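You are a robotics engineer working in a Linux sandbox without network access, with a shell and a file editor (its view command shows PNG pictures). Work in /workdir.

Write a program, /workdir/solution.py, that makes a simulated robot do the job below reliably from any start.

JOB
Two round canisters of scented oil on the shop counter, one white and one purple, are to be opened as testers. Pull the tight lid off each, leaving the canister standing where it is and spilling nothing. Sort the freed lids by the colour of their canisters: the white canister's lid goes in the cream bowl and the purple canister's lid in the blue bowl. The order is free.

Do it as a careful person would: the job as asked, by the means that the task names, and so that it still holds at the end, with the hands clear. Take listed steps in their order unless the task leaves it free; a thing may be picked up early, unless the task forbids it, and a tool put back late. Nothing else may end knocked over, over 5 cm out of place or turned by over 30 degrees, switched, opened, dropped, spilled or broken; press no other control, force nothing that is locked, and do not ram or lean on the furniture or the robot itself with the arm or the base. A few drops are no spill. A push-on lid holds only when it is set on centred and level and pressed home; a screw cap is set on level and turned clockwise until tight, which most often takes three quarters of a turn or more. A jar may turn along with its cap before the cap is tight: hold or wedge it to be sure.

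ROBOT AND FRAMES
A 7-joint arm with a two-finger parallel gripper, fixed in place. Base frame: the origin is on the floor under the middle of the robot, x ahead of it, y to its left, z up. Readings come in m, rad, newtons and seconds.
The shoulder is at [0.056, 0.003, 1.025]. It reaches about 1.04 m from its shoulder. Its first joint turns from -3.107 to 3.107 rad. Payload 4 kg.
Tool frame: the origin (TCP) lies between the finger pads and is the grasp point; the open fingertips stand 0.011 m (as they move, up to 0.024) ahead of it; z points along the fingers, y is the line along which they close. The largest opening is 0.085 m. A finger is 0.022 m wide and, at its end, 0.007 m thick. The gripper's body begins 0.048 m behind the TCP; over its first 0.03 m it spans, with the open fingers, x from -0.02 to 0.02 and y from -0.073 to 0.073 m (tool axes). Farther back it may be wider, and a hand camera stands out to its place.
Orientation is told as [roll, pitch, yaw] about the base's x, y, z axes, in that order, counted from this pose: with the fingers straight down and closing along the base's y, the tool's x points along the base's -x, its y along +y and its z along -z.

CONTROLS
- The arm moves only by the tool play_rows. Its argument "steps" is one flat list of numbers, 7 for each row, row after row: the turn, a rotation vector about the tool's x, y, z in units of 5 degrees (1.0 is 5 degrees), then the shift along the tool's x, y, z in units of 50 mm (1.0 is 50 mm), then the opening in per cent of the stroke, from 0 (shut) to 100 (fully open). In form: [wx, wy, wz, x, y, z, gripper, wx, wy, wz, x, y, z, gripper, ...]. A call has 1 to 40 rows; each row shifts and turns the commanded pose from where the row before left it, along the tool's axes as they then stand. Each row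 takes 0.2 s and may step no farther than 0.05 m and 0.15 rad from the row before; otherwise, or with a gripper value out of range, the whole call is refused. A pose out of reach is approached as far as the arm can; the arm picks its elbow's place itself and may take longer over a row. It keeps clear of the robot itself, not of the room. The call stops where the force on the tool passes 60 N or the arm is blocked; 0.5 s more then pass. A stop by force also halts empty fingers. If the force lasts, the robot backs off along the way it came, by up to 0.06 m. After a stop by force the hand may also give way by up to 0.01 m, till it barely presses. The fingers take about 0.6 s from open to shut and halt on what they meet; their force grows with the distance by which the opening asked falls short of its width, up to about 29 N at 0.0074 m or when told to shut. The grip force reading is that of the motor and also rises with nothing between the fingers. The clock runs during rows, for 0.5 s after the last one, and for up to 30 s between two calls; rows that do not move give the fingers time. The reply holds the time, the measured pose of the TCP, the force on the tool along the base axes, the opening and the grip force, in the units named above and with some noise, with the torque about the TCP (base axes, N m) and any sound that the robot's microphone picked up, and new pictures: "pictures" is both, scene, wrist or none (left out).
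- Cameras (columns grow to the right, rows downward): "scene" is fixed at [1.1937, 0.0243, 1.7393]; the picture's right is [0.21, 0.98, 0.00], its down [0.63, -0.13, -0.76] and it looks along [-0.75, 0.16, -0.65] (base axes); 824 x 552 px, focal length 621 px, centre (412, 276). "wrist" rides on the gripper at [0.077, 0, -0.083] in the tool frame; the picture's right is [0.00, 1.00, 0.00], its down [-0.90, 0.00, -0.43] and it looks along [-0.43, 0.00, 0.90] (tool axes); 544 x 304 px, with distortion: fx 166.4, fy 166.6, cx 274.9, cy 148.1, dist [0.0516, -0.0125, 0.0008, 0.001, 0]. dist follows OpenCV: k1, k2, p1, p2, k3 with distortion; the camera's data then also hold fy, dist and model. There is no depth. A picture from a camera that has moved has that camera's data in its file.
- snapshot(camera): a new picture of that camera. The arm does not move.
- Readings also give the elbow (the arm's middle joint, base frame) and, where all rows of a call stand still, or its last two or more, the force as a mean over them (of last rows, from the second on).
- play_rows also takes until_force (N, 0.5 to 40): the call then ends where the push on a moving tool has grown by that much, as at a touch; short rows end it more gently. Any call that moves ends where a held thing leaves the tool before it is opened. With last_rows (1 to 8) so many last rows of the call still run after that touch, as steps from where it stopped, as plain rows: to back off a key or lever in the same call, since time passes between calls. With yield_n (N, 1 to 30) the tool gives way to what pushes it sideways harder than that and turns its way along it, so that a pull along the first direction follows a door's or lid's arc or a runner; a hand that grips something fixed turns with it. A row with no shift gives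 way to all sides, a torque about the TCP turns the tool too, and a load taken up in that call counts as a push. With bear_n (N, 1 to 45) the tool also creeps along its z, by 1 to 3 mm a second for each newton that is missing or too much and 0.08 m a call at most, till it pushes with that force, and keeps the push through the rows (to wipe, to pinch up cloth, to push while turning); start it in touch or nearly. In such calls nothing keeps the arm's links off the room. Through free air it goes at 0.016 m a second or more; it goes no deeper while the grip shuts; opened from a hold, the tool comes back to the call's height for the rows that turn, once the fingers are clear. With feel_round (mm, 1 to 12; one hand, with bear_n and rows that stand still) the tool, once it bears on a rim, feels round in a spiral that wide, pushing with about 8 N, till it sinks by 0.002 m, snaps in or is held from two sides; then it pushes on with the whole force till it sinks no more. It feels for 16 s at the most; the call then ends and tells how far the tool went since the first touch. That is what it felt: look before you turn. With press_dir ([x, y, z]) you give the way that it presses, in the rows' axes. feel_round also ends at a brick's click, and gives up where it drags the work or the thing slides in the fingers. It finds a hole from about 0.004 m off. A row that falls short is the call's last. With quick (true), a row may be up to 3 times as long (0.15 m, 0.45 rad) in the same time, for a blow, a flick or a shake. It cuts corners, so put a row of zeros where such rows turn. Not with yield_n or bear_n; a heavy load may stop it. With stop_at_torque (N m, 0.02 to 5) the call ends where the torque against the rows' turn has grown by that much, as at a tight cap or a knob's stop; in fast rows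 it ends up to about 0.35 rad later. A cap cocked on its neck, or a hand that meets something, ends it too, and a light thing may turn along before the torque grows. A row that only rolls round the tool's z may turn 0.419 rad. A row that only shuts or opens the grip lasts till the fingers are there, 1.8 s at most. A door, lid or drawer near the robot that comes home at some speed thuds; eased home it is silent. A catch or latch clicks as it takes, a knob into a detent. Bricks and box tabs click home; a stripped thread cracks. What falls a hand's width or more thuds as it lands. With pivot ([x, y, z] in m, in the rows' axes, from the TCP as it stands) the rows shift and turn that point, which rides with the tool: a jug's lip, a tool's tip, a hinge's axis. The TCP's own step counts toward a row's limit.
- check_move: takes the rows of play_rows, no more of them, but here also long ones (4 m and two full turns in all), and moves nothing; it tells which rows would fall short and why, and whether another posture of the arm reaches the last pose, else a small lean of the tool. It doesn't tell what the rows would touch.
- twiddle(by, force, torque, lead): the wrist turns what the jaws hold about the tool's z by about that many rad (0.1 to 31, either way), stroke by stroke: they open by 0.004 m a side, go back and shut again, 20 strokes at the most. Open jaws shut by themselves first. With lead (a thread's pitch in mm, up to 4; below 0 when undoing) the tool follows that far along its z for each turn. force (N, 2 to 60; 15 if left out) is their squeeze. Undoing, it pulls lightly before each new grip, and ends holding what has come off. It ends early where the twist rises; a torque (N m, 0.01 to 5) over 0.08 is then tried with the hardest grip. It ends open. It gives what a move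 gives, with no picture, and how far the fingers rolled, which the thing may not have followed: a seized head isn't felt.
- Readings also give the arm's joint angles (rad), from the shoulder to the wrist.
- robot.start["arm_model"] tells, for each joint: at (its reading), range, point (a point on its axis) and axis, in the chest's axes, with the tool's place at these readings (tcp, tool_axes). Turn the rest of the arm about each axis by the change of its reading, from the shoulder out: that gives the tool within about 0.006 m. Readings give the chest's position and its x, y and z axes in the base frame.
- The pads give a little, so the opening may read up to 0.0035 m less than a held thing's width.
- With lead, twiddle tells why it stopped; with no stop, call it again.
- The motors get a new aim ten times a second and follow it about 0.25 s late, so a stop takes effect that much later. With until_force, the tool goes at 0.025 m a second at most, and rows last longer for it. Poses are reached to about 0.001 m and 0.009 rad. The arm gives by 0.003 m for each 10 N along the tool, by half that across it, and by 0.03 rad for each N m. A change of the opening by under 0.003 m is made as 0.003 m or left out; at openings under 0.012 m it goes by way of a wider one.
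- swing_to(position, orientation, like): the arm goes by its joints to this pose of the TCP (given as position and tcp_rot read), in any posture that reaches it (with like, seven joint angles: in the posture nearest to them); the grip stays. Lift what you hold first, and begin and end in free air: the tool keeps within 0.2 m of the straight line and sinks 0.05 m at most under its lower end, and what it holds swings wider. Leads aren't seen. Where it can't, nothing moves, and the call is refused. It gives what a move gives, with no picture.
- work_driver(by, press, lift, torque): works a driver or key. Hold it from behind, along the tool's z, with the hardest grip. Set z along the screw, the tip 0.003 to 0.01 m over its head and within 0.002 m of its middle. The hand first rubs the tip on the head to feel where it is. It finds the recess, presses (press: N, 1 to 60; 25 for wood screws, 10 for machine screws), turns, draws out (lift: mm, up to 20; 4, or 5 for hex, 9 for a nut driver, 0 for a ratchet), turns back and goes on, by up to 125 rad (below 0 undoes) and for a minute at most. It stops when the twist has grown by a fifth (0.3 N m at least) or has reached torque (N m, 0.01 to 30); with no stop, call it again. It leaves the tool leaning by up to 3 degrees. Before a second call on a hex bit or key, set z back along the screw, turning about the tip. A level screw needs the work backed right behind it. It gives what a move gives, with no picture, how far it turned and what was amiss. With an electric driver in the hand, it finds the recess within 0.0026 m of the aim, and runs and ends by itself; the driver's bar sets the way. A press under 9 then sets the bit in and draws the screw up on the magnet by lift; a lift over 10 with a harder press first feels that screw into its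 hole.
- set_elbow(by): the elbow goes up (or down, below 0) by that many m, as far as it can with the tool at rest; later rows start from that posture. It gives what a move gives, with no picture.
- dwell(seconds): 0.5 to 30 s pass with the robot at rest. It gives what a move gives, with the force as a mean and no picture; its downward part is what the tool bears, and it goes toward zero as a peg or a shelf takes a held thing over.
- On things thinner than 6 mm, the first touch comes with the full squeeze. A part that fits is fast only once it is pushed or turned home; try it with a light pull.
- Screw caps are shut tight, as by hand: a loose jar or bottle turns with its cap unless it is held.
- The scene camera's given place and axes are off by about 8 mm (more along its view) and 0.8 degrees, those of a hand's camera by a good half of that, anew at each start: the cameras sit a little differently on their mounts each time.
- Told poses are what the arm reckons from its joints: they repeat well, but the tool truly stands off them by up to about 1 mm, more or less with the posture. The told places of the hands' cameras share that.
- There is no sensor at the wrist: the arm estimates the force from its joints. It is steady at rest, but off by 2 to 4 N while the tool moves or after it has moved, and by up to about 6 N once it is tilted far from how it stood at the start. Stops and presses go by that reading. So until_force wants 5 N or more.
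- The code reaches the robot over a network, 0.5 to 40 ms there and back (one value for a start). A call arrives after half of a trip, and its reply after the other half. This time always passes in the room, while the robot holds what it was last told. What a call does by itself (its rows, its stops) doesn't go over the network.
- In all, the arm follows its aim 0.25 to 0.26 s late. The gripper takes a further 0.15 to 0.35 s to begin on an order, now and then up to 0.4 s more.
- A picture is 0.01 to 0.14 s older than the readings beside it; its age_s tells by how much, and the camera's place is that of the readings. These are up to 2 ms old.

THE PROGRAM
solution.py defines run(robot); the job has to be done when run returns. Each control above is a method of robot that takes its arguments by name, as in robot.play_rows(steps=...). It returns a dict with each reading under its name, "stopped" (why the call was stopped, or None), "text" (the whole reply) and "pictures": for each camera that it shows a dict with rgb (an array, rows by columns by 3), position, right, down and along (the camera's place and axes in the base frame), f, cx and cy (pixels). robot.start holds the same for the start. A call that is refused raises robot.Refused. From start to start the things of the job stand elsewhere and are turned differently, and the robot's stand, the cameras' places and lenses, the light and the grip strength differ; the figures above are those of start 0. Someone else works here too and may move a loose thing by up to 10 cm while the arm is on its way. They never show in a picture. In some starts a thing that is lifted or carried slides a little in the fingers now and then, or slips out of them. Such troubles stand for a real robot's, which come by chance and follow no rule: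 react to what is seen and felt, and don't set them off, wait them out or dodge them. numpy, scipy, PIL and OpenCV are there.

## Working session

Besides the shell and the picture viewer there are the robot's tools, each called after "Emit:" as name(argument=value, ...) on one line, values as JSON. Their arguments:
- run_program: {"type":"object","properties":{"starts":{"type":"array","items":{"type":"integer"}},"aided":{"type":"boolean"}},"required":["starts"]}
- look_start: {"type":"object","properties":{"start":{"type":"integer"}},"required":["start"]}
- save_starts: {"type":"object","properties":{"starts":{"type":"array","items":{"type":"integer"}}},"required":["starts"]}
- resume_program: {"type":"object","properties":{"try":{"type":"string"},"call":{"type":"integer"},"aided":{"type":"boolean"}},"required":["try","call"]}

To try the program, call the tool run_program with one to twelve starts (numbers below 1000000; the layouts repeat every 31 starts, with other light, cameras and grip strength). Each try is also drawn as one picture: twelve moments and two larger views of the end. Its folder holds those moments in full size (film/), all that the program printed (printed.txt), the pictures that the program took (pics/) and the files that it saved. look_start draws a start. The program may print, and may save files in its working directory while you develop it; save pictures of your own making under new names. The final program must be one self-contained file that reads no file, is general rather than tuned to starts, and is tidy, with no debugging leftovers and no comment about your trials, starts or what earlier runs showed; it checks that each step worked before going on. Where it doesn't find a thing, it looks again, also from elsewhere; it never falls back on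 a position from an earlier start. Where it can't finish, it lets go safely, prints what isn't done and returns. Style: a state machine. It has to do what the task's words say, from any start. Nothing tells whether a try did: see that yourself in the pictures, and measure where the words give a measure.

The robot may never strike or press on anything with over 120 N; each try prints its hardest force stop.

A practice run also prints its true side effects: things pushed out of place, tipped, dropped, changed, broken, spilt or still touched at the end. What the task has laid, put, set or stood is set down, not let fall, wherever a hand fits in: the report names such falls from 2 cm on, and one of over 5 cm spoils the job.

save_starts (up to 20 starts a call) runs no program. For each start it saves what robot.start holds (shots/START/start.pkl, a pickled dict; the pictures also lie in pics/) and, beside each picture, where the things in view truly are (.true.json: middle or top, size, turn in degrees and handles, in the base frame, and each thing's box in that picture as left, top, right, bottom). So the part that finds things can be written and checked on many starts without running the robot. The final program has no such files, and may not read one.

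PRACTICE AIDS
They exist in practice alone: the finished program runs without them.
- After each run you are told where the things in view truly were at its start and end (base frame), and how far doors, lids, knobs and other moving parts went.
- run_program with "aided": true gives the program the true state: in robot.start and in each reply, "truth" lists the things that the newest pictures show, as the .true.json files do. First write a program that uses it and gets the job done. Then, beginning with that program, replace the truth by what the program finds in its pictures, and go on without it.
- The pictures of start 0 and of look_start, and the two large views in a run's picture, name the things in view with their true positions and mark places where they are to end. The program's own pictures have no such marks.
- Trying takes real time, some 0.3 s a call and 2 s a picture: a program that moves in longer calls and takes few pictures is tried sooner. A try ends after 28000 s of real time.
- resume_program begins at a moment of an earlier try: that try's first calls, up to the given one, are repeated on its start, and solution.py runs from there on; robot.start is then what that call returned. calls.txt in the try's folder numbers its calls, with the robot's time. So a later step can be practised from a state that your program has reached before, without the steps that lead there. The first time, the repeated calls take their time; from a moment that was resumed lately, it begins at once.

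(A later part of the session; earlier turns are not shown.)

View /tmp/end038.png

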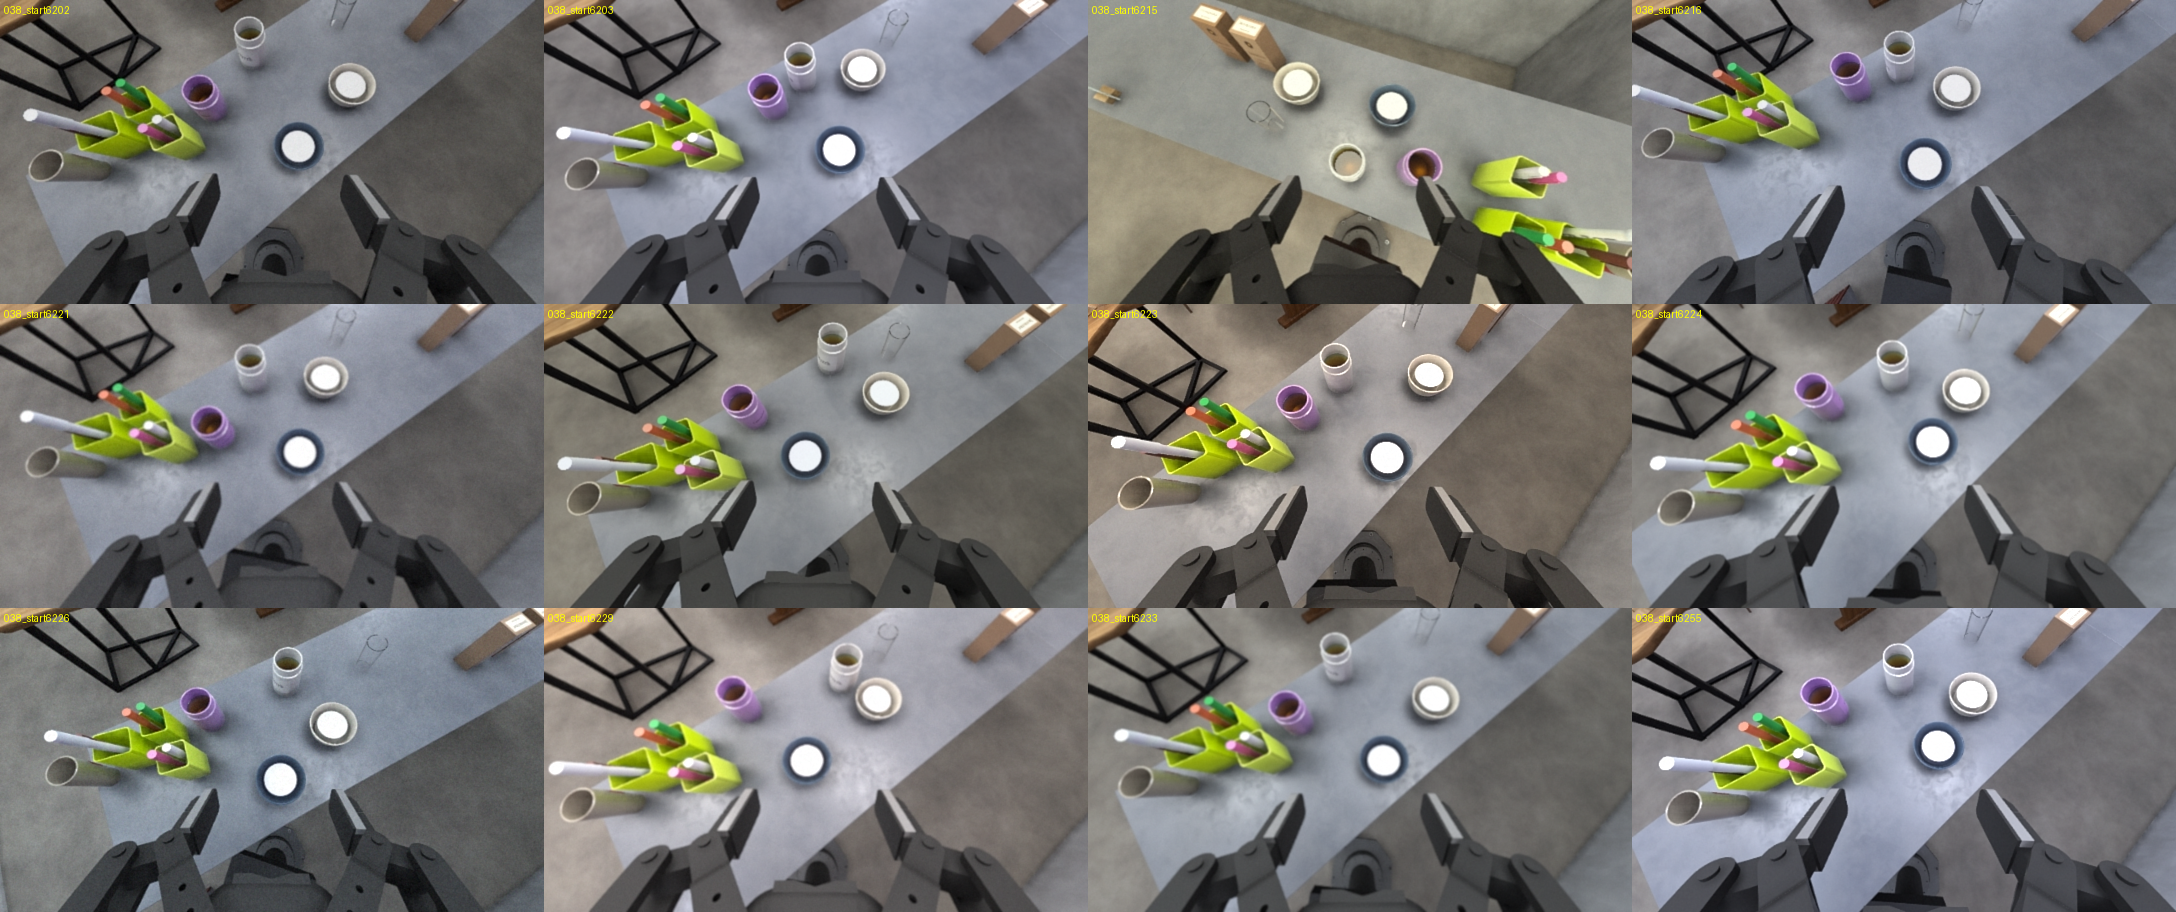

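View /tmp/end039.png

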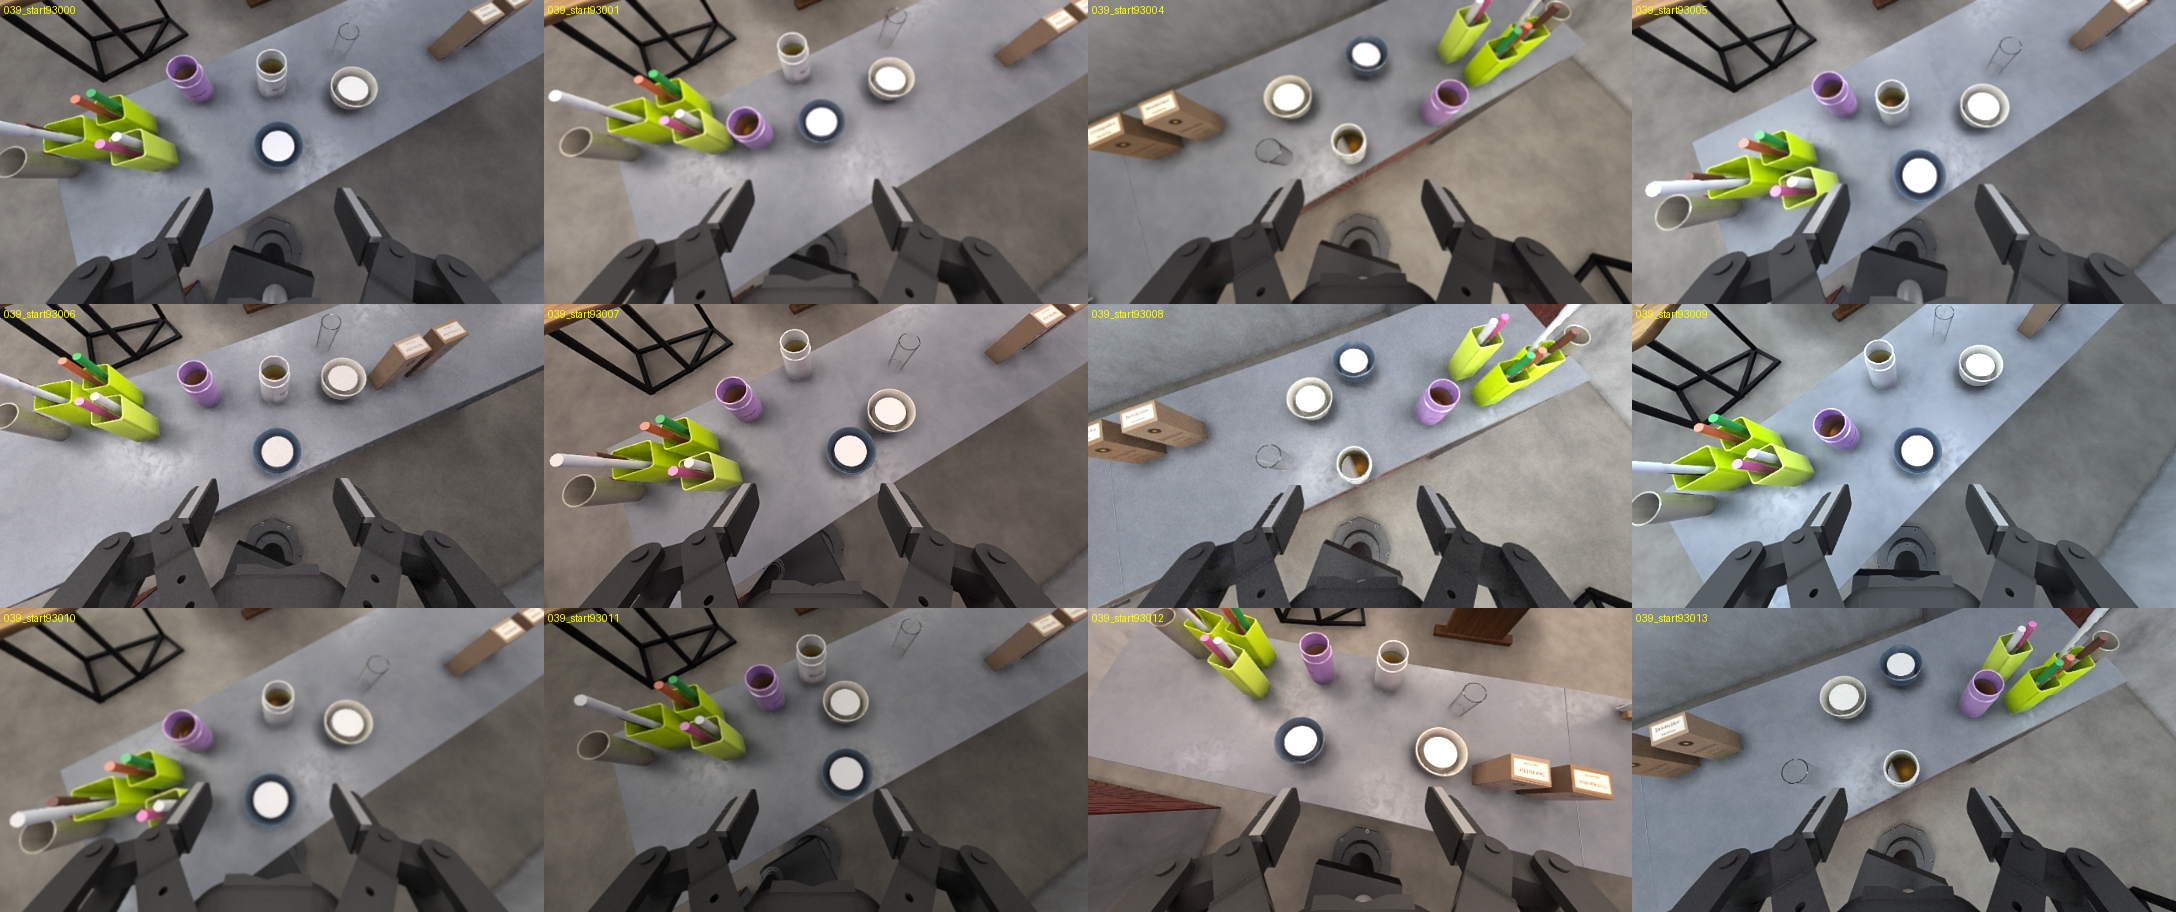

